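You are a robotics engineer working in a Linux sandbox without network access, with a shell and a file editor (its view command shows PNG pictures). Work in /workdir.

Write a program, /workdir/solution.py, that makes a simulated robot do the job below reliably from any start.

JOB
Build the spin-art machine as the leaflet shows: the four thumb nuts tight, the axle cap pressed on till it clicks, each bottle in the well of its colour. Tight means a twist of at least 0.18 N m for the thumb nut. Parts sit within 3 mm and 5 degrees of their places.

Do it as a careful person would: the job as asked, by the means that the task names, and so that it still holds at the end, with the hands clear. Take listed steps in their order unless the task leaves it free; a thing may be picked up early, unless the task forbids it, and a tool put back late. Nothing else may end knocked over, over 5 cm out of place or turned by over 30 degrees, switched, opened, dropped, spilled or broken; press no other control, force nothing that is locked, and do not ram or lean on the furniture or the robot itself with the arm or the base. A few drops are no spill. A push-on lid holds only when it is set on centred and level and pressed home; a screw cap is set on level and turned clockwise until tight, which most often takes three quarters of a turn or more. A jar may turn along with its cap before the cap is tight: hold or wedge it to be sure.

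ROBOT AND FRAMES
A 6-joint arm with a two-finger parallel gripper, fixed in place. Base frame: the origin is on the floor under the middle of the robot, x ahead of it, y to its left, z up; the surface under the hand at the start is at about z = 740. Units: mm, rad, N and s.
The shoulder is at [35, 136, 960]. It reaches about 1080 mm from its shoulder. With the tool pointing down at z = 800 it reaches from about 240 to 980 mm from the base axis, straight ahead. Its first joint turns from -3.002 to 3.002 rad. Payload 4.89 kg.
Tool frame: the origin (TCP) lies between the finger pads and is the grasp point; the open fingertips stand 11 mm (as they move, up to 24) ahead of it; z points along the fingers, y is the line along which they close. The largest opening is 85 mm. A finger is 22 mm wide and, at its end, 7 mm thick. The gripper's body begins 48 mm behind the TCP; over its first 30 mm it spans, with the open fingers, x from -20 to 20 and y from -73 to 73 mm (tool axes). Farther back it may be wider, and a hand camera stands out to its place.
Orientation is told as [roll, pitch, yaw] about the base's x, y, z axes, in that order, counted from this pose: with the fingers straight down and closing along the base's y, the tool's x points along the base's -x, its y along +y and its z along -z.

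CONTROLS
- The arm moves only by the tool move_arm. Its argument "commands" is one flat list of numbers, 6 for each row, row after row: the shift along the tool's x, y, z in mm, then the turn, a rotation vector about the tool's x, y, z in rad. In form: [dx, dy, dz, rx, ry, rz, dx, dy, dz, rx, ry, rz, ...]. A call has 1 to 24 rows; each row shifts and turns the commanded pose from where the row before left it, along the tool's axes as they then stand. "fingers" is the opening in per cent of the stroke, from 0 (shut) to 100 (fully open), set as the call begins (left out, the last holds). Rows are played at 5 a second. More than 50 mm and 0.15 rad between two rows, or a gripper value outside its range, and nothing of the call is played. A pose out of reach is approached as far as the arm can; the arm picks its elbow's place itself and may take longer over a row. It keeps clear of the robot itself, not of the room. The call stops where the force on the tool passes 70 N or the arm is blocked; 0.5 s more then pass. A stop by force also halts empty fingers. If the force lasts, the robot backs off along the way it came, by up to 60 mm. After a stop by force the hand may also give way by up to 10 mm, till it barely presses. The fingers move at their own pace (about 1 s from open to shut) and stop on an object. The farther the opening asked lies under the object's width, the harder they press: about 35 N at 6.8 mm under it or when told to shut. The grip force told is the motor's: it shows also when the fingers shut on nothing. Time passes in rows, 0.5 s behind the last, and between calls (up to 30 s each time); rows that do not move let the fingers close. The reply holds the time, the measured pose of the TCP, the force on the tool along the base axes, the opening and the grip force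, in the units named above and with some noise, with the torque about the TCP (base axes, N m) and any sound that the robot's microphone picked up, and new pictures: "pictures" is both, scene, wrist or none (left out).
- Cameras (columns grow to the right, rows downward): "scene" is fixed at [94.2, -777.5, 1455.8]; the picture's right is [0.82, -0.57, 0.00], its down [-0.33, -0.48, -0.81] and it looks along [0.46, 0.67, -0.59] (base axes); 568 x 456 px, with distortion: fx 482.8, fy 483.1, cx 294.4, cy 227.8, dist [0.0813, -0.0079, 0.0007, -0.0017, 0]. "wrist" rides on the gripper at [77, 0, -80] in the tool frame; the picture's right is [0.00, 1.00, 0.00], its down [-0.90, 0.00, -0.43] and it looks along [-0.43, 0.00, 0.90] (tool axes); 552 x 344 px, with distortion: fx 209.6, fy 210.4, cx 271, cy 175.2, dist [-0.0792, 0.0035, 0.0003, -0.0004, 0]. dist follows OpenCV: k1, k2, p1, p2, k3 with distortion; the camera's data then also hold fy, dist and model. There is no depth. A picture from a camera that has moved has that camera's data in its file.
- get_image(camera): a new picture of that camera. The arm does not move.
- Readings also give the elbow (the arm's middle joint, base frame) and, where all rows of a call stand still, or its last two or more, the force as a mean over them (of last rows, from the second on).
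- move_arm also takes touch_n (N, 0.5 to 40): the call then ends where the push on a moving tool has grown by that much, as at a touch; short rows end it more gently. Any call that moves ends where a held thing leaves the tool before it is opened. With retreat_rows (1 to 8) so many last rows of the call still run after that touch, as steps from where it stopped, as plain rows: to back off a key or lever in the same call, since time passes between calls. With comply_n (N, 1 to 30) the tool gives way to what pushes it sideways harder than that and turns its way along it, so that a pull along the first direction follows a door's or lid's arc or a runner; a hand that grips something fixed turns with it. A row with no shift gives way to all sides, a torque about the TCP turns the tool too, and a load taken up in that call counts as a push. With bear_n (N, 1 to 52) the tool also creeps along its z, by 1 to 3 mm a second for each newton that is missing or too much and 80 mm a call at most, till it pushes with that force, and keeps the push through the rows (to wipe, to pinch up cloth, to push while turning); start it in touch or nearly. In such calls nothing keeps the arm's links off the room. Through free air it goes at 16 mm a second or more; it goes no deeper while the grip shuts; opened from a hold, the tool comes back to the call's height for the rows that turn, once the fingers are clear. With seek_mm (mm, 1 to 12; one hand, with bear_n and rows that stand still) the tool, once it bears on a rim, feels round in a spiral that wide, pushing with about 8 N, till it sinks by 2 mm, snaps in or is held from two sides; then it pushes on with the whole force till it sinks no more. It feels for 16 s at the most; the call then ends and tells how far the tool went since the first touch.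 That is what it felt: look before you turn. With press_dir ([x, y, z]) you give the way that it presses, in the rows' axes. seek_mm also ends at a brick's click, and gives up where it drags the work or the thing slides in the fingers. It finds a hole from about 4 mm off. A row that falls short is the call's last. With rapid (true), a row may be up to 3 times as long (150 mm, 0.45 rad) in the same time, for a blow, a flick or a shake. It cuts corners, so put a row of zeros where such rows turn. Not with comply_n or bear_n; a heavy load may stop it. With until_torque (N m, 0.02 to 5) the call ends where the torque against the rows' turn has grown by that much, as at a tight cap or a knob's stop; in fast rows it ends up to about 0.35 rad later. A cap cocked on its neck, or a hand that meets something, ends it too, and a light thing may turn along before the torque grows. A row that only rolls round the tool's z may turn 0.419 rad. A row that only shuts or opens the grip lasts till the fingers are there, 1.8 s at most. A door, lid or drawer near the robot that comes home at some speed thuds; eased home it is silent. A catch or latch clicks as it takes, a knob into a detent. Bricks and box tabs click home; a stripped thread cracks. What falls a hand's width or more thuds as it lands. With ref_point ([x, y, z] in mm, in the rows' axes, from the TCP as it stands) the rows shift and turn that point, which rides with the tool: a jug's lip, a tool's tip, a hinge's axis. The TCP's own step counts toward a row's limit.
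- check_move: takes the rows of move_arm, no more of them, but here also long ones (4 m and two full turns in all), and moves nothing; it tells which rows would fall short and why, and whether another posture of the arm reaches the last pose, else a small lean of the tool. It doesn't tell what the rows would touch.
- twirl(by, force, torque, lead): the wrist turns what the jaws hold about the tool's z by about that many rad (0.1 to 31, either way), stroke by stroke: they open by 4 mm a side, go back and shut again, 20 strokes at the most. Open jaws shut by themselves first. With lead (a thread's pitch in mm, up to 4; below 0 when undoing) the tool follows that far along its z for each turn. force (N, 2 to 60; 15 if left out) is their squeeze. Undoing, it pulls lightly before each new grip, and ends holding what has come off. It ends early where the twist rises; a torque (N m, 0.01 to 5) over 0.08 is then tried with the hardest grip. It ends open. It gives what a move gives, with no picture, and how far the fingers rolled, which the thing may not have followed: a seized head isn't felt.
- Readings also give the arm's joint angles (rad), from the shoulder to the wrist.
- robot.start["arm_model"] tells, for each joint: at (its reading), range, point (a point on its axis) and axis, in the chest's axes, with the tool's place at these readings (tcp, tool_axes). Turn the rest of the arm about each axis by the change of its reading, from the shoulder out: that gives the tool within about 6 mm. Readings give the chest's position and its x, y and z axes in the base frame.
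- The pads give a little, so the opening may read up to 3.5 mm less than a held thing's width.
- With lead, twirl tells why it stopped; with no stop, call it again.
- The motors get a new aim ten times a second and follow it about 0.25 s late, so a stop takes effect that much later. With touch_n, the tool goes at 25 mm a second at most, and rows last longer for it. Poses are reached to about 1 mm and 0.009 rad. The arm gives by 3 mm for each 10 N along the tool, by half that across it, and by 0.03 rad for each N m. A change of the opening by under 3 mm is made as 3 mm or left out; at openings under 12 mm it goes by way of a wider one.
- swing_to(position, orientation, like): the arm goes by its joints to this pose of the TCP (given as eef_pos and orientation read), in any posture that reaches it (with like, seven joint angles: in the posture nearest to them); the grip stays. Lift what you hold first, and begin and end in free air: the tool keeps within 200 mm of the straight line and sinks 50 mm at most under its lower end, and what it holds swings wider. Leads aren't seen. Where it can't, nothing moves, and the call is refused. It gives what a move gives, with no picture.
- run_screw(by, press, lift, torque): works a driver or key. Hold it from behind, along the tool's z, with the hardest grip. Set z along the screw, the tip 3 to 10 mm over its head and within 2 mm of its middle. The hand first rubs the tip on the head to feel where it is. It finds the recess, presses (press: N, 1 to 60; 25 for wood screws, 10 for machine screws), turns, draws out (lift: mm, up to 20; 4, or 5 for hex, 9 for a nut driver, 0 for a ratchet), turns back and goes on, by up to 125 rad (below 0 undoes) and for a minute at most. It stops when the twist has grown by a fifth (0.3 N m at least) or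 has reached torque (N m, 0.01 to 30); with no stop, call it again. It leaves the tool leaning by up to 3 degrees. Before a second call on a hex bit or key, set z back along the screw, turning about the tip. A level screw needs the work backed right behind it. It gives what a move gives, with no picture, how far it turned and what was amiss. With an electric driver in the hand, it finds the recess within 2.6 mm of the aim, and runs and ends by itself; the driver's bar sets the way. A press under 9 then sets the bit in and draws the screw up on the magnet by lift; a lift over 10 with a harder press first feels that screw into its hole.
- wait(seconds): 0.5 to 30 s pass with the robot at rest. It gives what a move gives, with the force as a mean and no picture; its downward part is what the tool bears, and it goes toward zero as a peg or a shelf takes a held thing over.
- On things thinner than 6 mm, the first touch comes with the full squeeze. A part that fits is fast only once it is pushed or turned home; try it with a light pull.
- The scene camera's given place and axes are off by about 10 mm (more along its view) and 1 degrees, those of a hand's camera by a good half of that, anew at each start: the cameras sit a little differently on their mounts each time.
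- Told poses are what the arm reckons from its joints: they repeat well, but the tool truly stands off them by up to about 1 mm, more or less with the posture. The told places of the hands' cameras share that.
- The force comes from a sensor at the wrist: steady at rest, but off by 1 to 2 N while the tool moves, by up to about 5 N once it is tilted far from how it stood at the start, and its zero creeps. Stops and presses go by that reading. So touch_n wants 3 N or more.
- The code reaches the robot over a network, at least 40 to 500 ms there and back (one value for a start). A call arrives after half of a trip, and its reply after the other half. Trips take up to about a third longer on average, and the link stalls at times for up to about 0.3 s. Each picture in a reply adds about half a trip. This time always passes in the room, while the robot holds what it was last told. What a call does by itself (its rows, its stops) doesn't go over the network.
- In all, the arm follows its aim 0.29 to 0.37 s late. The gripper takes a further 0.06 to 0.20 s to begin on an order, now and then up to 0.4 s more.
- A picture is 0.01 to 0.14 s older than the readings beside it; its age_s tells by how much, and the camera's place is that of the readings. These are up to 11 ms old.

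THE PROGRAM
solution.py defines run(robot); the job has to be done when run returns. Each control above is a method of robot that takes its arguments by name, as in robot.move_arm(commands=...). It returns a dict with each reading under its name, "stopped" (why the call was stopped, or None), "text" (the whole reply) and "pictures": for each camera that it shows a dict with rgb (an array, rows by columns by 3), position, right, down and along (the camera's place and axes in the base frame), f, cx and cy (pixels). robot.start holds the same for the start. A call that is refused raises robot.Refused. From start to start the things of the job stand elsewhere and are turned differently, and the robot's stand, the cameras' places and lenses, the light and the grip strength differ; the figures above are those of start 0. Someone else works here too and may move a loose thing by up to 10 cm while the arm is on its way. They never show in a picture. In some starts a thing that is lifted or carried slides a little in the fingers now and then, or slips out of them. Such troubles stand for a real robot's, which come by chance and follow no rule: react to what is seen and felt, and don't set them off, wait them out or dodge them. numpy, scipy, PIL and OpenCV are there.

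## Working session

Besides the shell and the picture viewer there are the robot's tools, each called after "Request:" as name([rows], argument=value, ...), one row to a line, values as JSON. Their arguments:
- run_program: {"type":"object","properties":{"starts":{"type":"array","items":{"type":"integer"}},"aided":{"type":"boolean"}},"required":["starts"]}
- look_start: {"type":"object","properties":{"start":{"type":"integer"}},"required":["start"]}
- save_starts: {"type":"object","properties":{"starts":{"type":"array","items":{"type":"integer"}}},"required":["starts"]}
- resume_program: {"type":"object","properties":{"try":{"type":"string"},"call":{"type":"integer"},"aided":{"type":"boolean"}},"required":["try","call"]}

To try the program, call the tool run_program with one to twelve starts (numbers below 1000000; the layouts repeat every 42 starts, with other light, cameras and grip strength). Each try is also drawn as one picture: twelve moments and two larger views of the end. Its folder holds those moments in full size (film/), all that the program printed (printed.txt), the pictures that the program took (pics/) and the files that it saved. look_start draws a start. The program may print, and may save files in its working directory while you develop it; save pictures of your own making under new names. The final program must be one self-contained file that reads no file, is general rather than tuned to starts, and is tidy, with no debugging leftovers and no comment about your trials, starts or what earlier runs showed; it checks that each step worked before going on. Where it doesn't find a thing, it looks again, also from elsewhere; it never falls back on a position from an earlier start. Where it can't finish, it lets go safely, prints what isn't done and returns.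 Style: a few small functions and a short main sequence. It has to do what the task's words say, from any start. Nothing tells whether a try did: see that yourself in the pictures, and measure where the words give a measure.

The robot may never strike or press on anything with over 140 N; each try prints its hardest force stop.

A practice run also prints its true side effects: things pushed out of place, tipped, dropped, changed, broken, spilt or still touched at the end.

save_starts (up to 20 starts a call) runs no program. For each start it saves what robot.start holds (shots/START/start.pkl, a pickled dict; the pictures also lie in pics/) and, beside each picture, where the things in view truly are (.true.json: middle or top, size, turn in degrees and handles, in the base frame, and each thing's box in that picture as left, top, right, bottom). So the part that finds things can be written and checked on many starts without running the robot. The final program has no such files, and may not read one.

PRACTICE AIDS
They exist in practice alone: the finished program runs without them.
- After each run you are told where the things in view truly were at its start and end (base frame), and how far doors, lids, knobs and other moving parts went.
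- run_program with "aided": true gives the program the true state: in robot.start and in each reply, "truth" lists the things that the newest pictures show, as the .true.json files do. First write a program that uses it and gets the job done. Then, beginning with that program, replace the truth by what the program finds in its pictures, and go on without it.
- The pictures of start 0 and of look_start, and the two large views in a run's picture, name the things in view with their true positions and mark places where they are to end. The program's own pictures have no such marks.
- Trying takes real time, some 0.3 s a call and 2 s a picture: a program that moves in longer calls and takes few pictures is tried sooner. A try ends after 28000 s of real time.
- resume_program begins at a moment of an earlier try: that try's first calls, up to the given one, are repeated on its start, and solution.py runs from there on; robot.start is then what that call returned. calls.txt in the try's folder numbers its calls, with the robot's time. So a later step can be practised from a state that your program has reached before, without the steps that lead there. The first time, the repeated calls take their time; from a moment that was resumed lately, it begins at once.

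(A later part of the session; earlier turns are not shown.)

```bash
cd /workdir; cat src/p1*.py
```

```text
"""Builds the spin-art machine of the leaflet. Lengths are in mm, angles in rad."""
from collections import namedtuple
from functools import lru_cache, partial

import cv2
import numpy as np
from scipy.optimize import least_squares
from scipy.spatial.transform import Rotation

PI = np.pi
TABLE = 740.0
CAMERA = np.array([77.0, 0.0, -80.0])
CELL = 2.0
CORNER = np.array([150.0, -800.0])
GRID = (550, 900)

# ---------------------------------------------------------------- the kit

# Ranges of redness, blueness, brightness and brightness less twice the redness. They are logarithms,
# counted from the table top nearby.
ANY = (-9, 9)
COLOURS = {
    'table': ((-.15, .15), (-.17, .15), (-.8, .7), ANY),
    'wood': ((.42, .95), (-.5, -.02), (-.8, .9), ANY),
    'green': ((-3, -.17), (-3, .02), (-2, 1), ANY),
    'red': ((.95, 4), (-.05, 1), (-3, .4), ANY),
    'yellow': ((.3, .85), (-4, -.45), (-.7, 1.5), ANY),
    'brass': ((.36, .8), (-1.5, -.36), (-1.1, .7), ANY),
    'orange': ((.58, 2), (-2, -.08), (-1.5, .5), ANY),
    'purple': ((.12, 1.1), (.4, 3), (-3, .2), ANY),
    'blue': ((-2, .12), (.45, 3), (-2, .5), ANY),
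    'black': ((-.12, .55), (-.12, .42), (-4, -.1), (-9, -.62)),
    'pale': ((.15, .5), (-.04, .36), (-.3, 2), ANY),
}

# A part is a stack of upright tubes. teeth: 6 for a hexagon, more for a gear, -6 for a hexagonal bore, 1 for a dome.
Tube = namedtuple('Tube', 'r bore low top teeth phase x y', defaults=(0, 0, 0, 0))
# A ring of points on a part that show a colour or, with shows=False, do not.
Mark = namedtuple('Mark', 'colour r z shows x y', defaults=(True, 0, 0))
# In the part's frame: the opening, the height of the fingertips, the turn of the hand and its place.
Grip = namedtuple('Grip', 'width tip turn x y', defaults=(0, 0))
# period: the turn after which it looks the same (0 if round); spare: grips that only serve to move it.
Kind = namedtuple('Kind', 'tubes marks period grips spare', defaults=([],))

AROUND = np.arange(36) * PI / 18
AXLE, MIDDLE, SPINDLE = (61, 0), (-2.5, 0), (-60, 0)
STUDS = [(123, 63), (-123, -63), (123, -63), (-123, 63)]
PURPLE_WELL, ORANGE_WELL = (21, -59.5), (21, 59.5)
PLATE = (140, 80)
BOARD_TOP = 28
NUT_TRAVEL = 6
BOARD = ([Tube(11, 0, 0, 9.5, 0, 0, *AXLE), Tube(4, 0, 9.5, 71, 0, 0, *AXLE),
          Tube(4, 0, 0, 28.5, 0, 0, *MIDDLE), Tube(4, 0, 0, 24.5, 0, 0, *SPINDLE)]
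         + [Tube(3, 0, 0, 48, 0, 0, *stud) for stud in STUDS])


def across(width, tip, turns=AROUND, place=(0, 0)):
    return [Grip(width, tip, turn, *place) for turn in turns]


def bottle(colour):
    return Kind([Tube(13.5, 0, .8, 45), Tube(8.2, 0, 53.5, 64), Tube(2.5, 0, 65, 80)],
                [Mark(colour, 11, 44), Mark(colour, 7, 0), Mark('pale', 2, 60), Mark(colour, 24, 25, False)],
                0, across(27, 24))


KINDS = {
    'double gear': Kind(
        [Tube(41.7, 0, 0, 8, 26), Tube(20.8, 0, 8, 18, 12), Tube(8.6, 4.3, 18, 30)],
        [Mark('green', 30, 8), Mark('green', 12, 18), Mark('green', 52, 4, False)],
        PI, across(17.2, 20)),
    'spindle gear': Kind(
        [Tube(20.8, 0, 0, 8, 12, PI / 12), Tube(7.9, 0, 8, 48), Tube(4.8, 0, 48, 57, 6)],
        [Mark('red', 13, 8), Mark('red', 2, 44), Mark('red', 29, 4, False)],
        PI / 3, across(16, 26)),
    'crank gear': Kind(
        [Tube(47.7, 0, 0, 8, 30, PI / 30), Tube(10.9, 0, 8, 35), Tube(8, 4.2, 35, 51, 6)],
        [Mark('yellow', 37, 8), Mark('yellow', 22, 8), Mark('yellow', 57, 4, False)],
        PI / 3, across(21.8, 16)),
    'spacer': Kind(
        [Tube(8.8, 3.4, 0, 32)],
        [Mark('black', 4, 3), Mark('black', 4, 29), Mark('black', 20, 16, False)],
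        0, across(17.6, 12)),
    'cover': Kind(
        [Tube(17, 14.2, 4, 20, 0, 0, *PURPLE_WELL), Tube(17, 14.2, 4, 20, 0, 0, *ORANGE_WELL),
         Tube(17, 11.8, 4, 13.3, 0, 0, *AXLE), Tube(14.8, 8.6, 4, 15, 0, 0, *SPINDLE)],
        [Mark('purple', 15.5, 14, True, *PURPLE_WELL), Mark('orange', 15.5, 14, True, *ORANGE_WELL),
         Mark('pale', 14.4, 12, True, *AXLE), Mark('pale', 11.7, 13, True, *SPINDLE)],
        2 * PI, across(34, 5.5, (PI / 2, -PI / 2), AXLE) + across(29.6, 5.5, (PI / 2, -PI / 2), SPINDLE)),
    'thumb nut': Kind(
        [Tube(13, 3.2, 5, 13), Tube(6.5, 3.2, 0, 5)],
        [Mark('brass', 9, 12), Mark('brass', 21, 8, False)],
        0, across(26, 4)),
    'splash guard': Kind(
        [Tube(68, 65.3, 39.9, 40), Tube(18.2, 16, 3, 10)],
        [Mark('blue', 36, 4), Mark('blue', 60, 34), Mark('blue', 84, 30, False)],
        0, across(36.5, 4.5)),
    'turntable': Kind(
        [Tube(46, 43, 1, 20), Tube(31.5, 29, 11.4, 11.5), Tube(29, 5.3, 8.4, 8.5, -6)],
        [Mark('pale', 18, 8), Mark('pale', 41, 18), Mark('pale', 57, 12, False)],
        PI / 3, [Grip(3.5, 10, turn, -side * np.sin(turn), side * np.cos(turn))
                 for turn in AROUND for side in (44.5, -44.5)]),
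    'canvas': Kind(
        [Tube(28, 0, 0, 16)],
        [Mark('pale', 22, 16), Mark('pale', 3, 16), Mark('pale', 38, 10, False)],
        0, across(56, 5.5)),
    'crank': Kind(
        [Tube(15, 8.1, 0, 14.5, -6), Tube(8, 0, 15, 39, 0, 0, 35.7)],
        [Mark('red', 12, 13), Mark('wood', 3, 35, True, 35.7), Mark('red', 24, 8, False)],
        2 * PI, across(30, 4, (0, PI)), across(16, 20, place=(35.7, 0))),
    'axle cap': Kind(
        [Tube(8.8, 4, 0, 13), Tube(8.8, 0, 13, 16.3, 1)],
        [Mark('black', 5, 7), Mark('black', 17, 8, False)],
        0, across(17.6, 4)),
    'purple bottle': bottle('purple'),
    'orange bottle': bottle('orange'),
}

# The leaflet's steps: a part, its place on the board, and over the board's top the height of its foot when it
# rests there and when it first meets what it goes on. twists: degrees to try where teeth or flats do not meet;
# key: the part on whose hexagon it sits; push: the force, in N, with which it is set down.
Step = namedtuple('Step', 'name place seat entry twists key push', defaults=((), None, 8))
STEPS = [Step(*step) for step in (
    ('double gear', MIDDLE, 0, 29),
    ('spindle gear', SPINDLE, 0, 25, (10, -10)),
    ('crank gear', AXLE, 9.5, 71, (4, -4)),
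    *(('spacer', stud, 0, 48) for stud in STUDS),
    ('cover', (0, 0), 32, 71),
    *(('thumb nut', stud, 42, 48) for stud in STUDS),
    ('splash guard', SPINDLE, 36, 58),
    ('turntable', SPINDLE, 50, 76, (30, 15, -15), 'spindle gear', 3.5),
    ('canvas', SPINDLE, 58, 70),
    ('crank', AXLE, 47, 71, (12, -12, 24, -24, 6, -6), 'crank gear'),
    ('axle cap', AXLE, 64.5, 71),
    ('purple bottle', PURPLE_WELL, 36, 52),
    ('orange bottle', ORANGE_WELL, 36, 52))]


# ---------------------------------------------------------------- geometry

def frame(x=0.0, y=0.0, z=0.0, turn=(0, 0, 0)):
    """A pose as a 4 x 4 matrix; turn is a rotation vector or an angle about z."""
    pose = np.eye(4)
    pose[:3, :3] = Rotation.from_rotvec((0, 0, turn) if np.isscalar(turn) else turn).as_matrix()
    pose[:3, 3] = x, y, z
    return pose


def carry(pose, points):
    return np.asarray(points, float) @ pose[:3, :3].T + pose[:3, 3]


def heading(pose):
    return np.arctan2(pose[1, 0], pose[0, 0])


def tilt(pose):
    return np.arccos(np.clip(pose[2, 2], -1, 1))


def wrap(angle, period=2 * PI):
    return (angle + period / 2) % period - period / 2


def apart(a, b):
    """The level distance between two poses."""
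    return np.hypot(*(a - b)[:2, 3])


def ring(r, angles, z, x=0.0, y=0.0):
    return np.stack([x + r * np.cos(angles), y + r * np.sin(angles), np.full(len(angles), z)], 1)


def radii(tube, angles):
    """The outer and inner radius of a tube in these directions."""
    outer, inner = np.full(np.shape(angles), tube.r), np.full(np.shape(angles), tube.bore)
    if abs(tube.teeth) > 1:
        off = np.abs(wrap(angles - tube.phase, 2 * PI / abs(tube.teeth)))
        if tube.teeth > 6:
            outer = outer - np.interp(off * tube.teeth / (2 * PI), [.09, .2, .33], [0, 2.8, 6.3])
        elif tube.teeth > 0:
            outer = outer / np.cos(off)
        else:
            inner = inner / np.cos(off)
    return outer, inner


def rims(tube):
    """Points round both ends of a tube."""
    ends = (tube.r, tube.low), (tube.r / 2 if tube.teeth == 1 else tube.r, tube.top)
    return np.vstack([ring(r, AROUND, z, tube.x, tube.y) for r, z in ends])


def shell(kind):
    """Points on a part's outside, in its own frame."""
    points = [*map(rims, kind.tubes), ring(.5 * kind.tubes[0].r, AROUND, 0)]
    if kind is KINDS['cover']:
        points.append(box_points(((-PLATE[0], -PLATE[1], 0), (*PLATE, 0)), 12))
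    return np.vstack(points)


def finger_length(width):
    """How far the fingertips stand ahead of the TCP."""
    return np.sqrt(57 ** 2 - (width / 2 - 6) ** 2) - 32.7


def finger_boxes(width):
    """Opposite corners of the boxes that make up both fingers, in the tool's frame."""
    half, tip = width / 2, finger_length(width)
    boxes = [((-11, half, tip - 37), (11, half + 7.5, tip)),
             ((-7, half, tip - 37), (7, half + 13, tip - 11)),
             ((-14, half, tip - 58), (14, half + 24, tip - 37)),
             ((-20, half, -78), (20, min(half + 45, 73), tip - 44))]
    return [np.array(box) * (1, side, 1) for box in boxes for side in (1, -1)]


def box_points(box, step):
    axes = [np.linspace(a, b, int(abs(b - a) / step) + 2) for a, b in zip(*box)]
    return np.stack(np.meshgrid(*axes), -1).reshape(-1, 3)


def tool_pose(reply):
    pose = frame(*reply['eef_pos'])
    pose[:3, :3] = Rotation.from_euler('xyz', reply['orientation']).as_matrix() * (-1, 1, -1)
    return pose
```

```bash
cd /workdir; cat src/p2*.py
```

```text
# ---------------------------------------------------------------- seeing

# How far a pose is likely to be off: three shifts and three turns.
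ON_TABLE = (2, 2, 0, 0, 0, .1)
IN_HAND = (.15, 1.5, 3, .005, .005, .01)
RESTING = (3, 3, 1, 0, 0, .3)
ANY_WAY = (3, 3, 3, .2, .2, .2)
# The least support by edges at which a part counts as seen.
FOUND = .25
# The tilts, in degrees, at which a fallen part may come to rest, and how likely they are.
TILTS = {0: 2, 10: 1, 25: 1, 45: 1, 70: 1, 90: 4, 105: 1, 135: 1, 180: 2}


class View:
    """A wrist picture with its camera. trim corrects the camera's place on the hand (mm) and its axes (0.01 rad)."""

    def __init__(self, reply, trim):
        self.picture = picture = reply['pictures']['wrist']
        self.rgb = cv2.GaussianBlur(picture['rgb'].astype(np.float32), (0, 0), 0.7)
        self.lens = np.array([[picture['f'], 0, picture['cx']], [0, picture['fy'], picture['cy']], [0, 0, 1]])
        self.dist = np.array(picture['dist'], float)
        self.told = Rotation.from_matrix([picture['right'], picture['down'], picture['along']]).as_matrix()
        self.tool, self.width = tool_pose(reply), reply['width']
        self.tint = self.against_table()
        self.maps = {}
        self.correct(trim)
        self.mask_fingers()
        self.grain = self.edge_directions()

    def correct(self, trim):
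        self.trim = trim
        self.eye = carry(self.tool, CAMERA + trim[:3])
        self.axes = Rotation.from_rotvec(trim[3:6] / 100).as_matrix() @ self.told
        return self

    def mask_fingers(self):
        self.free = np.zeros(self.rgb.shape[:2], np.uint8)
        self.free[4:-4, 4:-4] = 1
        for box in finger_boxes(self.width):
            corners = self.project(carry(self.tool, box_points(box, 100)))
            cv2.fillConvexPoly(self.free, cv2.convexHull(np.int32(corners.round())), 0)
        self.free = cv2.erode(self.free, np.ones((7, 7)))

    def against_table(self):
        red, green, blue = np.log(self.rgb + 6).transpose(2, 0, 1)
        tint = np.dstack([red - green, blue - green, green])
        table = (tint[..., 0] < -.12) & (tint[..., 1] < .05) & (green > np.log(45))
        usual = np.median(tint[table], 0) if table.sum() > 500 else np.array([-.32, -.23, 4.7])
        weight = np.float32((np.abs(tint - usual)[..., :2] < (.14, .12)).all(2) & table)
        near = cv2.GaussianBlur(np.dstack([tint * weight[..., None], weight]), (0, 0), 14)
        tint -= (near[..., :3] + usual * 1e-3) / (near[..., 3:] + 1e-3)
        return np.dstack([tint, tint[..., 2] - 2 * tint[..., 0]]).astype(np.float32)

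    def edge_directions(self):
        """For each pixel, the square of the complex direction of its edge; it fades to 0 where there is none."""
        shades = np.sqrt(self.rgb + 4)
        along = (cv2.Sobel(shades, -1, 0, 1) - 1j * cv2.Sobel(shades, -1, 1, 0)) / 8
        return np.complex64((along ** 2).sum(2) / ((np.abs(along) ** 2).sum(2) + .06) * self.free)

    def colour(self, name):
        """How well each pixel has this colour, from 0 to 1."""
        if name not in self.maps:
            low, high = np.transpose(COLOURS[name])
            inside = np.minimum(self.tint - low, high - self.tint) / (.1, .1, .3, .3)
            self.maps[name] = np.float32(np.clip(inside.min(2) + .5, 0, 1))
        return self.maps[name]

    def project(self, points):
        seen = (points - self.eye) @ self.axes.T
        x, y = np.moveaxis(seen[..., :2] / np.maximum(seen[..., 2:], 1), -1, 0)
        k1, k2, p1, p2, k3 = self.dist
        rr = np.minimum(x * x + y * y, 4.5)
        gain = 1 + rr * (k1 + rr * (k2 + rr * k3))
        bent = np.stack([x * gain + 2 * p1 * x * y + p2 * (rr + 2 * x * x),
                         y * gain + 2 * p2 * x * y + p1 * (rr + 2 * y * y)], -1)
        return bent * np.diag(self.lens)[:2] + self.lens[:2, 2]

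    def rays(self, mask):
        """For the pixels of a mask, the way from the eye that leads 1 mm down."""
        pixels = np.argwhere(mask & (self.free > 0))[:, None, ::-1].astype(float)
        if not len(pixels):
            return np.zeros((0, 3))
        flat = cv2.undistortPointsIter(pixels, self.lens, self.dist, None, None, (3, 30, 1e-3))[:, 0]
        rays = np.c_[flat, np.ones(len(flat))] @ self.axes
        rays = rays[rays[:, 2] < -.3]
        return rays / -rays[:, 2:]

    def on_plane(self, mask, z):
        """Where the pixels of a mask lie, if they are at height z."""
        return (self.eye + self.rays(mask) * (self.eye[2] - z))[:, :2]

    def read(self, image, pixels):
        """The nearest pixels' values; those outside the picture read as its rim."""
        u, v = np.moveaxis(np.clip(pixels + .5, 0, np.array(image.shape[1::-1]) - 1).astype(int), -1, 0)
        return image[v, u]

    def across(self, points, tangents, reach):
        """Colour profiles across the edges through these points, in steps of half a pixel."""
        pixels = self.project(points)
        along = self.project(points + .2 * tangents) - pixels
        normals = along[:, ::-1] * (1, -1) / (np.linalg.norm(along, axis=1)[:, None] + 1e-9)
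        lines = pixels[:, None] + normals[:, None] * np.arange(-reach, reach + .1, .5)[:, None]
        profiles = cv2.remap(self.rgb, np.float32(lines), None, cv2.INTER_LINEAR)
        return pixels, normals, profiles, self.read(self.free, lines).all(1)


def peaks(steps):
    """For each row of half-pixel samples, the offset of its peak from the middle, and its height."""
    best = steps[:, 1:-1].argmax(1)
    before, peak, after = (steps[np.arange(len(steps)), best + k] for k in range(3))
    shift = np.clip(.5 * (before - after) / np.minimum(before - 2 * peak + after, -1e-6), -1, 1)
    return .5 * (best + 1 + shift - (steps.shape[1] - 1) / 2), peak * (peak >= np.maximum(before, after))


def contour(tube, eye):
    """Yields points and tangents of a tube's rims and of its flanks as an eye sees them."""
    if tube.teeth == 1:
        size, middle = np.array([tube.r, tube.r, tube.top - tube.low]), (tube.x, tube.y, tube.low)
        toward = (eye - middle) / size
        side = np.cross(toward, (0, 0, 1))
        axes = np.array([axis / np.linalg.norm(axis) for axis in (side, np.cross(side, toward))]) * size
        yield middle + ring(1, AROUND[1:18], 0)[:, :2] @ axes, ring(1, AROUND[10:27], 0)[:, :2] @ axes
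        return
    count = 14 * tube.teeth if tube.teeth > 6 else 6 * int(max(6, tube.r * .7))
    angles = np.arange(count) * 2 * PI / count + .01
    for side, z in [(0, tube.top), (0, tube.low), (1, tube.top), (1, tube.low)][:4 if tube.bore else 2]:
        here, onward = (ring(radii(tube, a)[side], a, z, tube.x, tube.y) for a in (angles, angles + 1e-3))
        yield here, onward - here
    dx, dy = eye[0] - tube.x, eye[1] - tube.y
    if tube.teeth == 6:
        flanks = tube.phase + AROUND[3::6]
    elif tube.teeth <= 0 and np.hypot(dx, dy) > tube.r:
        flanks = np.arctan2(dy, dx) + np.arccos(tube.r / np.hypot(dx, dy)) * np.array([-1, 1])
    else:
        return
    for z in np.arange(tube.low + 1, tube.top - .9, 1.2):
        yield ring(radii(tube, flanks)[0], flanks, z, tube.x, tube.y), [(0, 0, 1)] * len(flanks)


def outline(tubes, eye):
    """Points and tangents of the edges that an eye sees, all in the part's frame."""
    points, tangents = map(np.vstack, zip(*(piece for tube in tubes for piece in contour(tube, eye))))
    sight = (eye - points) / np.linalg.norm(eye - points, axis=1)[:, None]
    x, y, z = (points + sight * np.r_[.7:10:.7, 10:90:2][:, None, None]).T
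    shown = np.ones(len(points), bool)
    for tube in tubes:
        outer, inner = radii(tube, np.arctan2(y - tube.y, x - tube.x))
        r = np.hypot(x - tube.x, y - tube.y)
        if tube.teeth == 1:
            r = np.hypot(r, (z - tube.low) * tube.r / (tube.top - tube.low))
        shown &= ~((r < outer - .15) & (r > inner + .15) & (z > tube.low) & (z < tube.top)).any(1)
    return points[shown], tangents[shown] / np.linalg.norm(tangents[shown], axis=1)[:, None]


def edges(view, tubes, pose, reach):
    """Outline points with the nearest picture edge of each: its pixel, its normal and its strength."""
    points, tangents = outline(tubes, carry(np.linalg.inv(pose), view.eye))
    pixels, normals, profiles, free = view.across(carry(pose, points), tangents @ pose[:3, :3].T, reach + 1)
    shades = np.sqrt(profiles + 4)
    offsets, strength = peaks(np.linalg.norm(shades[:, 2:] - shades[:, :-2], axis=2))
    return points[free], (pixels + normals * offsets[:, None])[free], normals[free], strength[free]


def fit(views, tubes, pose, slack, reaches=(4, 2.5, 1.5, 1.5), pivot=None):
    """Moves a pose onto the edges in the pictures. slack: how far it is likely to shift and to turn about
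    the pivot, along the hand's level axes. Gives the pose and the share of its outline that is on an edge."""
    axes = frame(*(pose[:3, 3] if pivot is None else pivot), heading(views[-1].tool))
    local = np.linalg.inv(axes) @ pose

    def moved(change):
        return axes @ frame(*(change * slack)[:3], (change * slack)[3:]) @ local

    def misses(change):
        return np.concatenate([((view.project(carry(moved(change), points)) - pixels) * normals).sum(1)
                               for view, (points, pixels, normals, _) in zip(views, found)])

    change = np.zeros(6)
    for reach in reaches:
        found = [edges(view, tubes, moved(change), reach) for view in views]
        strength = np.concatenate([entry[3] for entry in found])
        if len(strength) < 15:
            return pose, 0.0
        for _ in range(3):
            miss = misses(change)
            slope = np.stack([misses(change + step) - miss for step in np.eye(6) * .01]) * 100
            weight = np.clip(strength / .7, 0, 1) / (1 + (3 * miss / reach) ** 2) * 300 / len(miss)
            change -= np.linalg.solve(slope * weight @ slope.T + np.eye(6), slope * weight @ miss + change)
    return moved(change), np.mean((np.abs(misses(change)) < .8) & (strength > .25))


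def lock(views, tubes, pose, span, rise=0):
    """Shifts a pose, by up to span sideways and rise upward, to where its outline runs most along edges.
    Gives the pose and that support, from 0 to 1."""
    steps = np.arange(-span, span + .1, 1.2)
    shifts = np.stack(np.meshgrid(steps, steps, np.arange(-rise, rise + .1, 2.5)), -1).reshape(-1, 3)
    support, count = np.zeros(len(shifts)), 0
    for view in views:
        points, tangents = outline(tubes, carry(np.linalg.inv(pose), view.eye))
        points, onward = (carry(pose, p)[::len(p) // 150 + 1] for p in (points, points + .2 * tangents))
        pixels = view.project(points)
        free = view.read(view.free, pixels) > 0
        along = np.exp(-2j * np.angle((view.project(onward) - pixels) @ (1, 1j)))
        support += (view.read(view.grain, view.project(points[free] + shifts[:, None])) @ along[free]).real
        count += free.sum()
    return frame(*shifts[support.argmax()]) @ pose, support.max() / max(count, 20 * len(views))


def best_turn(views, kind, pose):
    """Turns a toothed or hexagonal part to where its outline meets the strongest edges."""
    def strength(turned):
        return sum(np.sqrt(edges(view, kind.tubes, turned, .5)[3]).sum() for view in views)

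    if not 0 < kind.period < 2 * PI:
        return pose
    pitch = 2 * PI / max(kind.tubes[0].teeth, 6)
    pose = max((pose @ frame(turn=turn) for turn in np.arange(12) * pitch / 12), key=strength)
    pose = fit(views, kind.tubes, pose, (1, 1, 0, 0, 0, .05), (1.5, 1.5))[0]
    return max((pose @ frame(turn=turn) for turn in np.arange(0, kind.period - .01, pitch)), key=strength)


def likeness(marks, views, poses):
    """How well the marks show at each of these poses, from 0 to 1. Poses that fail one mark get no further."""
    scores, alive = np.ones(len(poses)), np.arange(len(poses))
    for mark in marks:
        points = (poses[alive, :3] @ np.c_[ring(mark.r, AROUND[::3], mark.z, mark.x, mark.y), np.ones(12)].T).swapaxes(1, 2)
        total, weights = 0, 1e-3
        for view in views:
            pixels = view.project(points)
            weight = view.read(view.free, pixels) * (300 / np.linalg.norm(points - view.eye, axis=2)) ** 2
            shown = view.read(view.colour(mark.colour), pixels)
            total = total + (weight * (shown if mark.shows else 1 - shown)).sum(1)
            weights = weights + weight.sum(1)
        scores[alive] *= total / weights
        scores[scores < .08] = 0
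        alive = np.flatnonzero(scores)
    return scores ** (1 / len(marks))


def spot(kind, views, z, allowed):
    """Likely poses of a part that stands at height z, each with its likeness, the best first."""
    mark = kind.marks[0]
    seen = np.vstack([view.on_plane(view.colour(mark.colour) > .5, z + mark.z) for view in views])
    seen = np.unique((seen / 3).round(), axis=0) * 3
    if mark.r > 5:
        seen = (seen[:, None] + ring(mark.r, AROUND[::3], 0)[:, :2]).reshape(-1, 2)
        seen, votes = np.unique((seen / 3).round(), axis=0, return_counts=True)
        seen = seen[votes >= 6] * 3
    seen = seen[allowed(seen)]
    poses, scores = np.zeros((0, 4, 4)), np.zeros(0)
    for turn in np.arange(90) * PI / 45 if kind.period == 2 * PI else [0]:
        tried = np.tile(frame(z=z, turn=turn) @ frame(-mark.x, -mark.y), (len(seen), 1, 1))
        tried[:, :2, 3] += seen
        like = likeness(kind.marks, views, tried)
        poses, scores = np.vstack([poses, tried[like > 0]]), np.r_[scores, like[like > 0]]
    found = []
    while len(poses):
        best = poses[scores.argmax()]
        near = np.hypot(*(poses - best)[:, :2, 3].T) < 1.8 * kind.tubes[0].r
        middle = poses[near & (scores > .95 * scores.max()), :3, 3].mean(0)
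        found.append((frame(*middle, heading(best)), scores.max()))
        poses, scores = poses[~near], scores[~near]
    return found


def sightings(kind, views, z, allowed, most):
    """Poses of up to so many parts of a kind, each with a score from its colours and edges, the best first."""
    found = []
    for pose, score in spot(kind, views, z, allowed)[:most + 3]:
        nearest = sorted((view for view in views if view.read(view.free, view.project(pose[:3, 3]))),
                         key=lambda view: np.linalg.norm(view.eye - pose[:3, 3]))[:3]
        if nearest and score > .6:
            if kind.tubes[0].teeth <= 6:
                pose = lock(nearest, kind.tubes, pose, 8.4)[0]
            slack = (2, 2, 0, 0, 0, .05 * (kind.period == 2 * PI))
            fits = [fit([view], kind.tubes, pose, slack, (2.5, 1.5)) for view in nearest]
            found.append((fits[0][0], score + np.mean([share for _, share in fits])))
    return sorted(found, key=lambda entry: -entry[1])


def guesses(kind, views, floors, allowed):
    """Poses in any attitude and on any of the floors that suit a part's colours, the best first."""
    mark, count, chance = kind.marks[0], 10000, np.random.default_rng()
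    rays = [view.rays(view.colour(mark.colour) > .5) for view in views]
    eyes, rays = np.repeat([view.eye for view in views], list(map(len, rays)), 0), np.vstack(rays)
    poses, scores, tilts = np.zeros((0, 4, 4)), np.zeros(0), np.radians(np.repeat(*zip(*TILTS.items())))
    for _ in range(12 * (len(rays) > 0)):
        spin, yaw, angle = chance.uniform(0, 2 * PI, (3, count))
        turns = Rotation.from_euler('zyz', np.c_[spin, chance.choice(tilts, count), yaw]).as_matrix()
        anchors = np.einsum('nij,nj->ni', turns, ring(mark.r, angle, mark.z, mark.x, mark.y))
        z = chance.choice(floors, count) - (turns[:, 2] @ shell(kind)[::3].T).min(1) + anchors[:, 2]
        pixels = chance.integers(len(rays), size=count)
        tried = np.tile(np.eye(4), (count, 1, 1))
        tried[:, :3, :3] = turns
        tried[:, :3, 3] = eyes[pixels] + rays[pixels] * (eyes[pixels, 2] - z)[:, None] - anchors
        tried = tried[allowed(tried)]
        like = likeness(kind.marks, views, tried)
        poses, scores = np.vstack([poses, tried[like > .4]]), np.r_[scores, like[like > .4]]
    poses = poses[np.argsort(-scores)]
    ends = poses[:, :3] @ np.transpose([(0, 0, -20, 1), (kind.tubes[-1].x, 0, 40, 1)])
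    return poses[np.sort(np.unique((ends.reshape(-1, 6) / 12).round(), axis=0, return_index=True)[1])]


def merit(view, tubes, pose):
    """How closely an outline lies on strong edges and parts two hues. It tells a part's attitudes apart."""
    points, pixels, normals, strength = edges(view, tubes, pose, 1)
    if len(points) < 10:
        return 0.0
    misses = ((view.project(carry(pose, points)) - pixels) * normals).sum(1)
    inside = np.zeros_like(view.free)
    for tube in tubes:
        corners = np.int32(view.project(carry(pose, rims(tube))) * 16)
        cv2.fillConvexPoly(inside, cv2.convexHull(corners), 255, cv2.LINE_AA, 4)
    near = (cv2.dilate(inside, np.ones((13, 13))) > 127) & (view.free > 0)
    shape, hues = (values - values.mean(0) for values in (inside[near], view.tint[near][:, :2]))
    explained = ((shape @ hues) ** 2).sum() / ((shape @ shape) * (hues ** 2).sum() + 1e-6)
    return np.mean(np.sqrt(strength) * np.exp(-2 * misses ** 2)) / (1.02 - explained)


def examine(kind, views, starts, allowed):
    """The pose, near one of the starts, that suits close pictures best, or None. Square attitudes go first."""
    def polished(pose, slack):
        pivot = carry(pose, middle[:3, 3])
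        pose = best_turn(views, kind, fit(views, kind.tubes, pose, slack, (4, 2.5, 1.5), pivot)[0])
        pose = fit(views, kind.tubes, pose, slack, (2, 1.5), pivot)[0]
        plausible = (allowed(pose[None])[0] and likeness(kind.marks, views, pose[None])[0] > .5
                     and lock(views, kind.tubes, pose, 0)[1] > FOUND)
        square = abs(np.sin(2 * tilt(pose))) < .001
        return pose, sum(merit(view, kind.tubes, pose) for view in views) * (1 + .15 * square) * plausible

    def best(entries, count):
        """The best entries that differ from each other."""
        kept = []
        for pose, score in sorted(entries, key=lambda entry: -entry[1]):
            if all(pose[:3, 2] @ other[:3, 2] < .97 or np.abs(pose - other).max() > 5 for other, _ in kept):
                kept.append((pose, score))
        return kept[:count]

    def improve(poses, count, slack):
        return [polished(pose, slack) for pose, _ in best([lock(views, kind.tubes, p, 6, 2.5) for p in poses], count)]

    found, chance, middle = [], np.random.default_rng(), frame(*shell(kind).mean(0))
    for angle, weight in TILTS.items():
        alike = [pose for pose in starts if round(np.degrees(tilt(pose))) == angle]
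        found += improve(alike[:12 * weight], 2 * weight, RESTING)
    for spread in (.3, .15):
        found = best(found, 3)
        found += [polished(pose @ middle @ frame(turn=(PI, 0, 0)) @ np.linalg.inv(middle), RESTING) for pose, _ in found]
        found += improve([pose @ middle @ frame(turn=turn) @ np.linalg.inv(middle) for pose, _ in best(found, 3)
                          for turn in chance.normal(0, spread, (12, 3))], 6, ANY_WAY)
    SAY('ranked', [(round(np.degrees(tilt(p))), round(float(s), 2)) for p, s in best(found, 3)])
    return next((pose for pose, score in best(found, 1) if score > 0), None)


def rough_board(view):
    """The pose of the board's top, from the largest patch of wood in the picture."""
    wood = cv2.morphologyEx(np.uint8(view.colour('wood') > .5), cv2.MORPH_OPEN, np.ones((7, 7)))
    count, labels, stats, _ = cv2.connectedComponentsWithStats(wood)
    if count < 2:
        return None
    patch = view.on_plane(labels == 1 + stats[1:, 4].argmax(), TABLE + BOARD_TOP)
    if len(patch) < 500:
        return None
    middle, size, degrees = cv2.minAreaRect(np.float32(patch))
    if np.abs(np.sort(size) - np.sort(PLATE) * 2).max() > 45:
        return None
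    return frame(*middle, TABLE + BOARD_TOP, np.radians(degrees) + (size[1] > size[0]) * PI / 2)


def board_edges(view, board, reach):
    """Points on the rim of the board's top where wood meets table in the picture, with pixels and normals."""
    corners = np.array([(1, 1, 0), (-1, 1, 0), (-1, -1, 0), (1, -1, 0)]) * (*PLATE, 0)
    sides = list(zip(corners, np.roll(corners, 1, 0)))
    points = np.vstack([np.linspace(a, b, 50)[2:-2] for a, b in sides])
    tangents = np.repeat([np.sign(b - a) for a, b in sides], 46, 0)
    outward = np.cross((0, 0, 1), tangents)
    pixels, normals, profiles, free = view.across(carry(board, points), tangents @ board[:3, :3].T, reach + 4)
    red, green, blue = profiles.transpose(2, 0, 1)
    warmth = (red - green) / (red + green + 10)
    inner, outer = warmth[:, :-16], warmth[:, 16:]
    meets = (inner > .01) & (inner < .25) & (outer < np.minimum(inner - .06, 0)) & (blue < green + 4)[:, 16:]
    offsets, strength = peaks(((red - green)[:, 6:-10] - (red - green)[:, 10:-6]) * meets)
    sharp = ((carry(np.linalg.inv(board), view.eye) - points) * outward).sum(1) < -2
    good = free & sharp & (strength > 0)
    return points[good], (pixels + normals * offsets[:, None])[good], normals[good]


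def fit_board(views, board, trim, calibrate=False):
    """Fits the board's pose to its rim in the pictures and, if asked, the camera's trim as well.
    Gives both, and how many rim points agree."""
    def unpack(x):
        return board @ frame(x[0], x[1], 0, x[2] / 100), x[4:] if calibrate else trim

    def misses(x):
        pose, tried = unpack(x)
        return np.concatenate([((view.correct(tried).project(carry(pose, points)) - pixels) * normals).sum(1)
                               for view, (points, pixels, normals) in zip(views, found)]) + x[3]

    x = np.r_[np.zeros(4), trim][:10 if calibrate else 4]
    for reach in (20, 10, 4, 2.5):
        found = [board_edges(view.correct(unpack(x)[1]), unpack(x)[0], reach) for view in views]
        x = least_squares(lambda y: np.r_[misses(y), .02 * y, .5 * y[3]], x,
                          loss='soft_l1', f_scale=max(.3, reach / 10)).x
    return *unpack(x), np.sum(np.abs(misses(x)) < .8)
```

```bash
cd /workdir; cat src/p3.py src/p4.py
```

```text
# ---------------------------------------------------------------- the bench

NOWHERE = frame()
LANDMARKS = ('cover', 'thumb nut', 'splash guard', 'purple bottle', 'orange bottle')


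class Part:
    """A part of the kit. views: the close pictures that gave its pose, if any."""

    def __init__(self, name, pose):
        self.name, self.kind, self.pose, self.views = name, KINDS[name], pose, []
        self.shell = shell(self.kind)

    def outside(self):
        return carry(self.pose, self.shell)

    def middle(self):
        return carry(self.pose, self.shell.mean(0))

    def upright(self):
        return tilt(self.pose) < .06

    def sits_on(self, seat):
        """Whether it is on this seat; a thumb nut may be any way down its stud."""
        lowest = -NUT_TRAVEL - 2 if self.name == 'thumb nut' else -3
        turned = abs(wrap(heading(self.pose) - heading(seat))) if self.kind.period == 2 * PI else 0
        return apart(self.pose, seat) < 2.5 and lowest < (self.pose - seat)[2, 3] < 2 and turned < .07 and self.upright()


def shifted(tube, pose):
    x, y, z = carry(pose, (tube.x, tube.y, 0))
    return tube._replace(x=x, y=y, low=tube.low + z, top=tube.top + z)


def cells(points):
    """The indices of the map cells under these points."""
    index = np.clip(((points[..., :2] - CORNER) / CELL + .5).astype(int), 0, np.array(GRID) - 1)
    return index[..., 0], index[..., 1]


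def cell_points(z):
    x, y = np.indices(GRID) * CELL + CORNER[:, None, None]
    return np.stack([x, y, np.full(GRID, z)], -1)


def disc(radius):
    return cv2.getStructuringElement(cv2.MORPH_ELLIPSE, (2 * int(radius / CELL) + 1,) * 2)


def footprint(points):
    rim = cv2.convexHull(np.int32(np.stack(cells(points)[::-1], 1)))
    return cv2.fillConvexPoly(np.zeros(GRID, np.uint8), rim, 1) > 0


def pile(heights, pose, tubes, plate=None):
    """Raises a height map to the tops of these tubes and, if given, of a plate of that thickness."""
    for tube in tubes:
        points = carry(pose, rims(tube._replace(r=tube.r + .5)))
        solid = footprint(points)
        if tube.bore > 20:
            solid &= ~footprint(carry(pose, ring(tube.bore - 1.5, AROUND, tube.top)))
        np.maximum(heights, points[:, 2].max(), out=heights, where=solid)
    if plate is not None:
        points = carry(pose, box_points(((-PLATE[0], -PLATE[1], plate), (*PLATE, plate)), 999))
        np.maximum(heights, points[:, 2].max(), out=heights, where=footprint(points))
    return heights


class Bench:
    """What is known to stand where: the board, the loose and the mounted parts, and all else."""

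    def __init__(self, board):
        self.board, self.loose, self.mounted = board, [], []
        self.others, self.top = np.zeros(GRID, np.float32), np.ones(GRID, bool)

    @property
    def table(self):
        return self.board[2, 3] - BOARD_TOP

    def heights(self, without=None):
        """A map of the heights of all that stands on the table; bare table reads 0."""
        heights = pile(self.others.copy(), self.board, BOARD, 0)
        for part in self.loose + self.mounted:
            if part is not without:
                pile(heights, part.pose, part.kind.tubes, 4 if part.name == 'cover' else None)
        return heights

    def covered(self, without=None):
        """A map of where the board and the known parts stand."""
        covered = pile(np.zeros(GRID), self.board, [], 0) > 0
        for part in self.loose + self.mounted:
            if part is not without:
                covered |= footprint(part.outside())
        return covered

    def may_hold(self, part, spot, radius, poses):
        """Which of these poses a lost part may have: near a spot, on the table, and not in a like part's place."""
        middles = poses[:, :3] @ np.r_[part.shell.mean(0), 1]
        fine = self.top[cells(middles)] & (self.others[cells(middles)] < TABLE + 100)
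        fine &= np.hypot(*(middles - spot)[:, :2].T) < radius
        for known in self.loose + self.mounted:
            if known is not part and known.kind.marks[0].colour == part.kind.marks[0].colour:
                x, y, z = carry(np.linalg.inv(known.pose), middles).T
                for tube in known.kind.tubes:
                    fine &= (np.hypot(x - tube.x, y - tube.y) > tube.r + 2) | (z > tube.top + 2) | (z < tube.low - 9)
        return fine

    def track(self, view):
        """Follows the board, which slides easily: by its rim, or by the cover and what stands on it.
        Tells whether the picture showed it well enough."""
        names = [part.name for part in self.mounted]
        if 'cover' in names:
            tubes = [] if names.count('thumb nut') == 4 else [tube._replace(low=36) for tube in BOARD[4:]]
            for part in self.mounted[names.index('cover'):]:
                local = np.linalg.inv(self.board) @ part.pose
                tubes += [shifted(tube, local) for tube in part.kind.tubes if part.name in LANDMARKS]
            board, share = fit([view], tubes, self.board, (3, 3, 0, 0, 0, .03), (8, 5, 3, 1.5, 1.5))
            seen = share > .3
        else:
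            board, _, share = fit_board([view], self.board, view.trim)
            seen = share >= 60
        SAY('track', (board - self.board)[:2, 3], round(np.degrees(wrap(heading(board) - heading(self.board))), 2), round(share, 2), board[:2, 3])
        if seen:
            for part in self.mounted:
                part.pose = board @ np.linalg.inv(self.board) @ part.pose
            self.board = board
        return seen

    def survey(self, views, wanted):
        """Finds the wanted parts (a list of names), and maps the walls, the leaflet and other things."""
        points = cell_points(TABLE)
        bare = np.max([view.read(view.colour('table') * view.free, view.project(points)) for view in views], 0)
        bare = cv2.morphologyEx(np.uint8(bare > .5), cv2.MORPH_OPEN, disc(6))
        _, labels, stats, _ = cv2.connectedComponentsWithStats(cv2.dilate(bare, disc(10)))
        bare[labels != 1 + stats[1:, 4].argmax()] = 0
        top = cv2.fillConvexPoly(np.zeros(GRID, np.uint8), cv2.convexHull(cv2.findNonZero(bare)), 1)
        self.top, near_bare = top > 0, cv2.dilate(bare, disc(75)) & top > 0
        for name in sorted(set(wanted), key=lambda name: (name != 'cover', -KINDS[name].tubes[0].r, name[0] == 'a')):
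            taken = self.covered()
            found = sightings(KINDS[name], views, self.table, lambda xy: (near_bare & ~taken)[cells(xy)],
                              wanted.count(name))
            poses = [pose for pose, score in found if score > 1.1] + [NOWHERE] * 4
            self.loose += [Part(name, pose) for pose in poses[:wanted.count(name)]]
        known = cv2.dilate(np.uint8(self.covered()), disc(12))
        self.map_others(bare, cv2.morphologyEx(top & (1 - bare) & (1 - known), cv2.MORPH_OPEN, disc(6)))

    def map_others(self, bare, things):
        """Small things count as low, wide ones as slopes like the leaflet, the table's far sides as walls."""
        wide = cv2.dilate(cv2.morphologyEx(things, cv2.MORPH_OPEN, disc(40)), disc(20)) & things
        depth = np.cumsum(wide, 0) * CELL
        self.others = np.float32(things * (TABLE + 16) + np.minimum(2 * depth, 250) * wide)
        rows, columns = np.nonzero(bare)
        self.others[rows.max() + 4:] = self.others[:, columns.max() + 4:] = TABLE + 500


# ---------------------------------------------------------------- the arm

SHOULDER = np.array([60.0, 0.0, 960.0])
CRUISE = TABLE + 215
STILL = [0] * 6
# What it costs to come within so many mm of a thing, and to ask for what the arm cannot do.
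MARGINS = {0: 1000, 2: 100, 4: 20, 6: 5, 9: 1, 13: .2}
BARRED = 1e6
FOREARM = box_points(((-250, -50, -55), (50, 190, -55)), 16)


def hand(x, y, z, yaw=0.0, lean=0.0, roll=0.0):
    """A pose of the tool; it points down, or with a lean toward its yaw."""
    return tool_pose({'eef_pos': (x, y, z), 'orientation': (roll, -lean, yaw)})


def raised(pose, rise):
    return frame(z=rise) @ pose


def posture(pose):
    """For a pose of the tool: the first joint's angle, the forearm's end and the last joint's angle."""
    wrist = carry(pose, (0, 0, -242)) - SHOULDER
    swing = np.arctan2(wrist[1], wrist[0]) - np.arcsin(134 / max(np.hypot(*wrist[:2]), 134))
    side = np.array([-np.sin(swing), np.cos(swing), 0])
    outward = np.cross(pose[:3, 2], side)
    outward /= np.linalg.norm(outward)
    forearm = SHOULDER + wrist - 134 * side - 100 * outward
    return swing, forearm, np.arctan2(outward @ pose[:3, 1], -outward @ pose[:3, 0])


def stretch(pose):
    """The distance from the shoulder to the forearm's end; 817 with a straight elbow."""
    return np.linalg.norm(posture(pose)[1] - SHOULDER)


def within_reach(pose, most=808):
    return 185 < stretch(pose) < most and abs(posture(pose)[2]) < 2.93


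def drawn_in(pose, most=806):
    """The pose, shifted toward the robot as far as the arm's reach asks."""
    while stretch(pose) > most:
        swing = posture(pose)[0]
        pose = frame(-2 * np.cos(swing), -2 * np.sin(swing)) @ pose
    return pose


def stance(pose):
    """The arguments of hand() for a pose, with the yaw counted on from the arm's own direction."""
    roll, pitch, yaw = Rotation.from_matrix(pose[:3, :3] * (-1, 1, -1)).as_euler('xyz')
    swing = posture(pose)[0]
    return np.r_[pose[:3, 3], swing + wrap(yaw - swing), -pitch, roll]


@lru_cache
def hand_points(width):
    """Points of the gripper's body with the camera, and of the fingers."""
    boxes = [((35, -24, -115), (108, 24, -68)), ((-42, -42, -290), (42, 42, -78))]
    body = np.vstack([box_points(box, 13) for box in boxes])
    return body, np.vstack([box_points(box, 4 if box[1][2] > -5 else 9) for box in finger_boxes(width)])


class Room:
    """Rates poses of the hand by how near it comes to the things in a height map."""

    def __init__(self, heights):
        self.heights = heights
        self.levels = np.stack([cv2.dilate(heights, disc(margin)) + margin for margin in MARGINS], -1)

    @staticmethod
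    def points(pose, width):
        """Points of the arm's last links and of the fingers."""
        swing, forearm, _ = posture(pose)
        body, fingers = hand_points(round(width))
        return np.vstack([carry(frame(*forearm, swing), FOREARM), carry(pose, body)]), carry(pose, fingers)

    def cost(self, pose, width):
        links, fingers = self.points(pose, width)
        points = np.vstack([links, fingers])
        touching = (self.levels[cells(points)] > points[:, 2:]).sum(0)
        barred = links[:, 2].min() < TABLE + 8 or not within_reach(pose)
        return np.sqrt(touching) @ list(MARGINS.values()) + .1 * abs(posture(pose)[2]) + BARRED * barred

    def corner(self, start, end, radius):
        """The corner of the two-legged level way that leads over the fewest things."""
        coarse = cv2.dilate(self.heights, np.ones((5, 5)))[2::5, 2::5]
        need = np.maximum(cv2.dilate(coarse, disc(radius / 5)), cv2.dilate(coarse, disc(130 / 5)) - 100)
        corners = np.vstack([(start + end) / 2, cell_points(0)[::12, ::12, :2].reshape(-1, 2)])
        along = np.linspace(0, 1, 40)[:, None, None]
        ways = np.concatenate([start + (corners - start) * along, corners + (end - corners) * along])
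        out = np.linalg.norm(ways - SHOULDER[:2], axis=2)
        astray = (out < min(380, *out[[0, -1], 0])) | (out > max(860, *out[[0, -1], 0]))
        rows, columns = cells(ways)
        toll = 1 + np.maximum(need[rows // 5, columns // 5] - TABLE, 0) / 25 + 50 * astray
        return corners[(toll[1:] * np.linalg.norm(np.diff(ways, axis=0), axis=2)).sum(0).argmin()]

    def way(self, start, end, width, load, clearance):
        """Poses from start to end that keep the hand and its load (points in the tool's frame) over all things."""
        first, last = stance(start), stance(end)
        radius = np.hypot(*(load @ start[:3, :3].T)[:, :2].T).max(initial=25) + 25
        corners = np.array([first[:2], self.corner(first[:2], last[:2], radius), last[:2]])
        reached = np.r_[0, np.linalg.norm(np.diff(corners, axis=0), axis=1).cumsum()]
        along = np.linspace(0, reached[-1], 60)
        stances = np.linspace(first, last, 60)
        stances[:, :2] = np.transpose([np.interp(along, reached, values) for values in corners.T])
        poses = [drawn_in(hand(*values), max(806, stretch(start), stretch(end))) for values in stances]
        need = []
        for pose in poses:
            points = np.vstack([*self.points(pose, width), carry(pose, load)])
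            below = np.maximum(self.levels[(*cells(points), -1)] - max(MARGINS), TABLE)
            need.append(min(pose[2, 3] + (below - points[:, 2]).max() + clearance, CRUISE))
        need[0], need[-1] = max(need[0], first[2]), max(need[-1], last[2])
        heights = (need - 1.5 * np.maximum(np.abs(along - along[:, None]) - 15, 0)).max(1)
        return [raised(pose, z - pose[2, 3]) for pose, z in zip(poses, heights)] + [end]


class Trouble(Exception):
    """Something went wrong."""


class Arm:
    def __init__(self, robot):
        self.robot, self.trim, self.sounds = robot, np.zeros(6), ''
        self.note(robot.start)

    def note(self, reply):
        self.reply, self.pose, self.width = reply, tool_pose(reply), reply['width']
        self.sounds += reply['text'].partition('heard:')[2].partition('\n')[0]

    def play(self, rows, opening=None, **options):
        """Plays rows of move_arm. Tells what stopped them, if anything."""
        if opening is not None:
            options['fingers'] = float(np.clip(opening / .85, 0, 100))
        for first in range(0, len(rows), 24):
            commands = [float(value) for row in rows[first:first + 24] for value in row]
            self.note(self.robot.move_arm(commands=commands, **options))
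            if self.reply['stopped']:
                break
        return self.reply['stopped']

    def rows(self, goals, step, turn=.13):
        """Rows that lead through the poses in straight lines, by so many mm and rad a row."""
        stances = np.array([stance(pose) for pose in (self.pose, *goals)])
        changes = np.abs(np.diff(stances, axis=0))
        efforts = np.maximum(np.linalg.norm(changes[:, :3], axis=1) / step, changes[:, 3:].sum(1) / turn)
        reached = np.r_[0, efforts.cumsum()]
        along = np.linspace(0, reached[-1], int(reached[-1]) + 2)
        poses = [hand(*values) for values in zip(*(np.interp(along, reached, values) for values in stances.T))]
        shifts = [np.linalg.inv(here) @ there for here, there in zip(poses, poses[1:])]
        return [[*shift[:3, 3], *Rotation.from_matrix(shift[:3, :3]).as_rotvec()] for shift in shifts]

    def move(self, *goals, step=40, **options):
        return self.play(self.rows(goals, step), **options)

    def go(self, *goals, **options):
        """A move that nothing should stop."""
        stopped = self.move(*goals, **options)
        if stopped:
            raise Trouble(stopped)

    def can_reach(self, pose):
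        """Whether the arm can come down to a pose from above."""
        above = [drawn_in(raised(low, max(TABLE + 160 - low[2, 3], 0))) for low in (self.pose, pose)]
        commands = np.ravel(self.rows([*above, pose], 120, .6)).tolist()
        return 'every row is in reach' in self.robot.check_move(commands=commands)['text']

    def roll_to(self, angle, step, **options):
        """Sets the fingers, then turns the last joint to an angle, by so many rad a row."""
        by = angle - self.reply['joint angles'][-1]
        count = int(abs(by) / step) + 1
        return self.play([STILL] + [[0, 0, 0, 0, 0, by / count]] * count, **options)

    def grip(self, opening):
        self.play([STILL] * 2, opening)

    def look(self):
        self.play([STILL], pictures='wrist')
        return View(self.reply, self.trim)


def look_around(arm, board):
    """Pictures of the whole table."""
    views = []
    arm.go(drawn_in(raised(arm.pose, max(1020 - arm.pose[2, 3], 0))), opening=85)
    for dx, dy in ((-200, 0), (-200, 300), (50, 330), (50, 0), (50, -330), (-200, -300)):
        arm.go(drawn_in(hand(board[0, 3] + dx, board[1, 3] + dy, 1020)))
        views.append(arm.look())
    return views
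```

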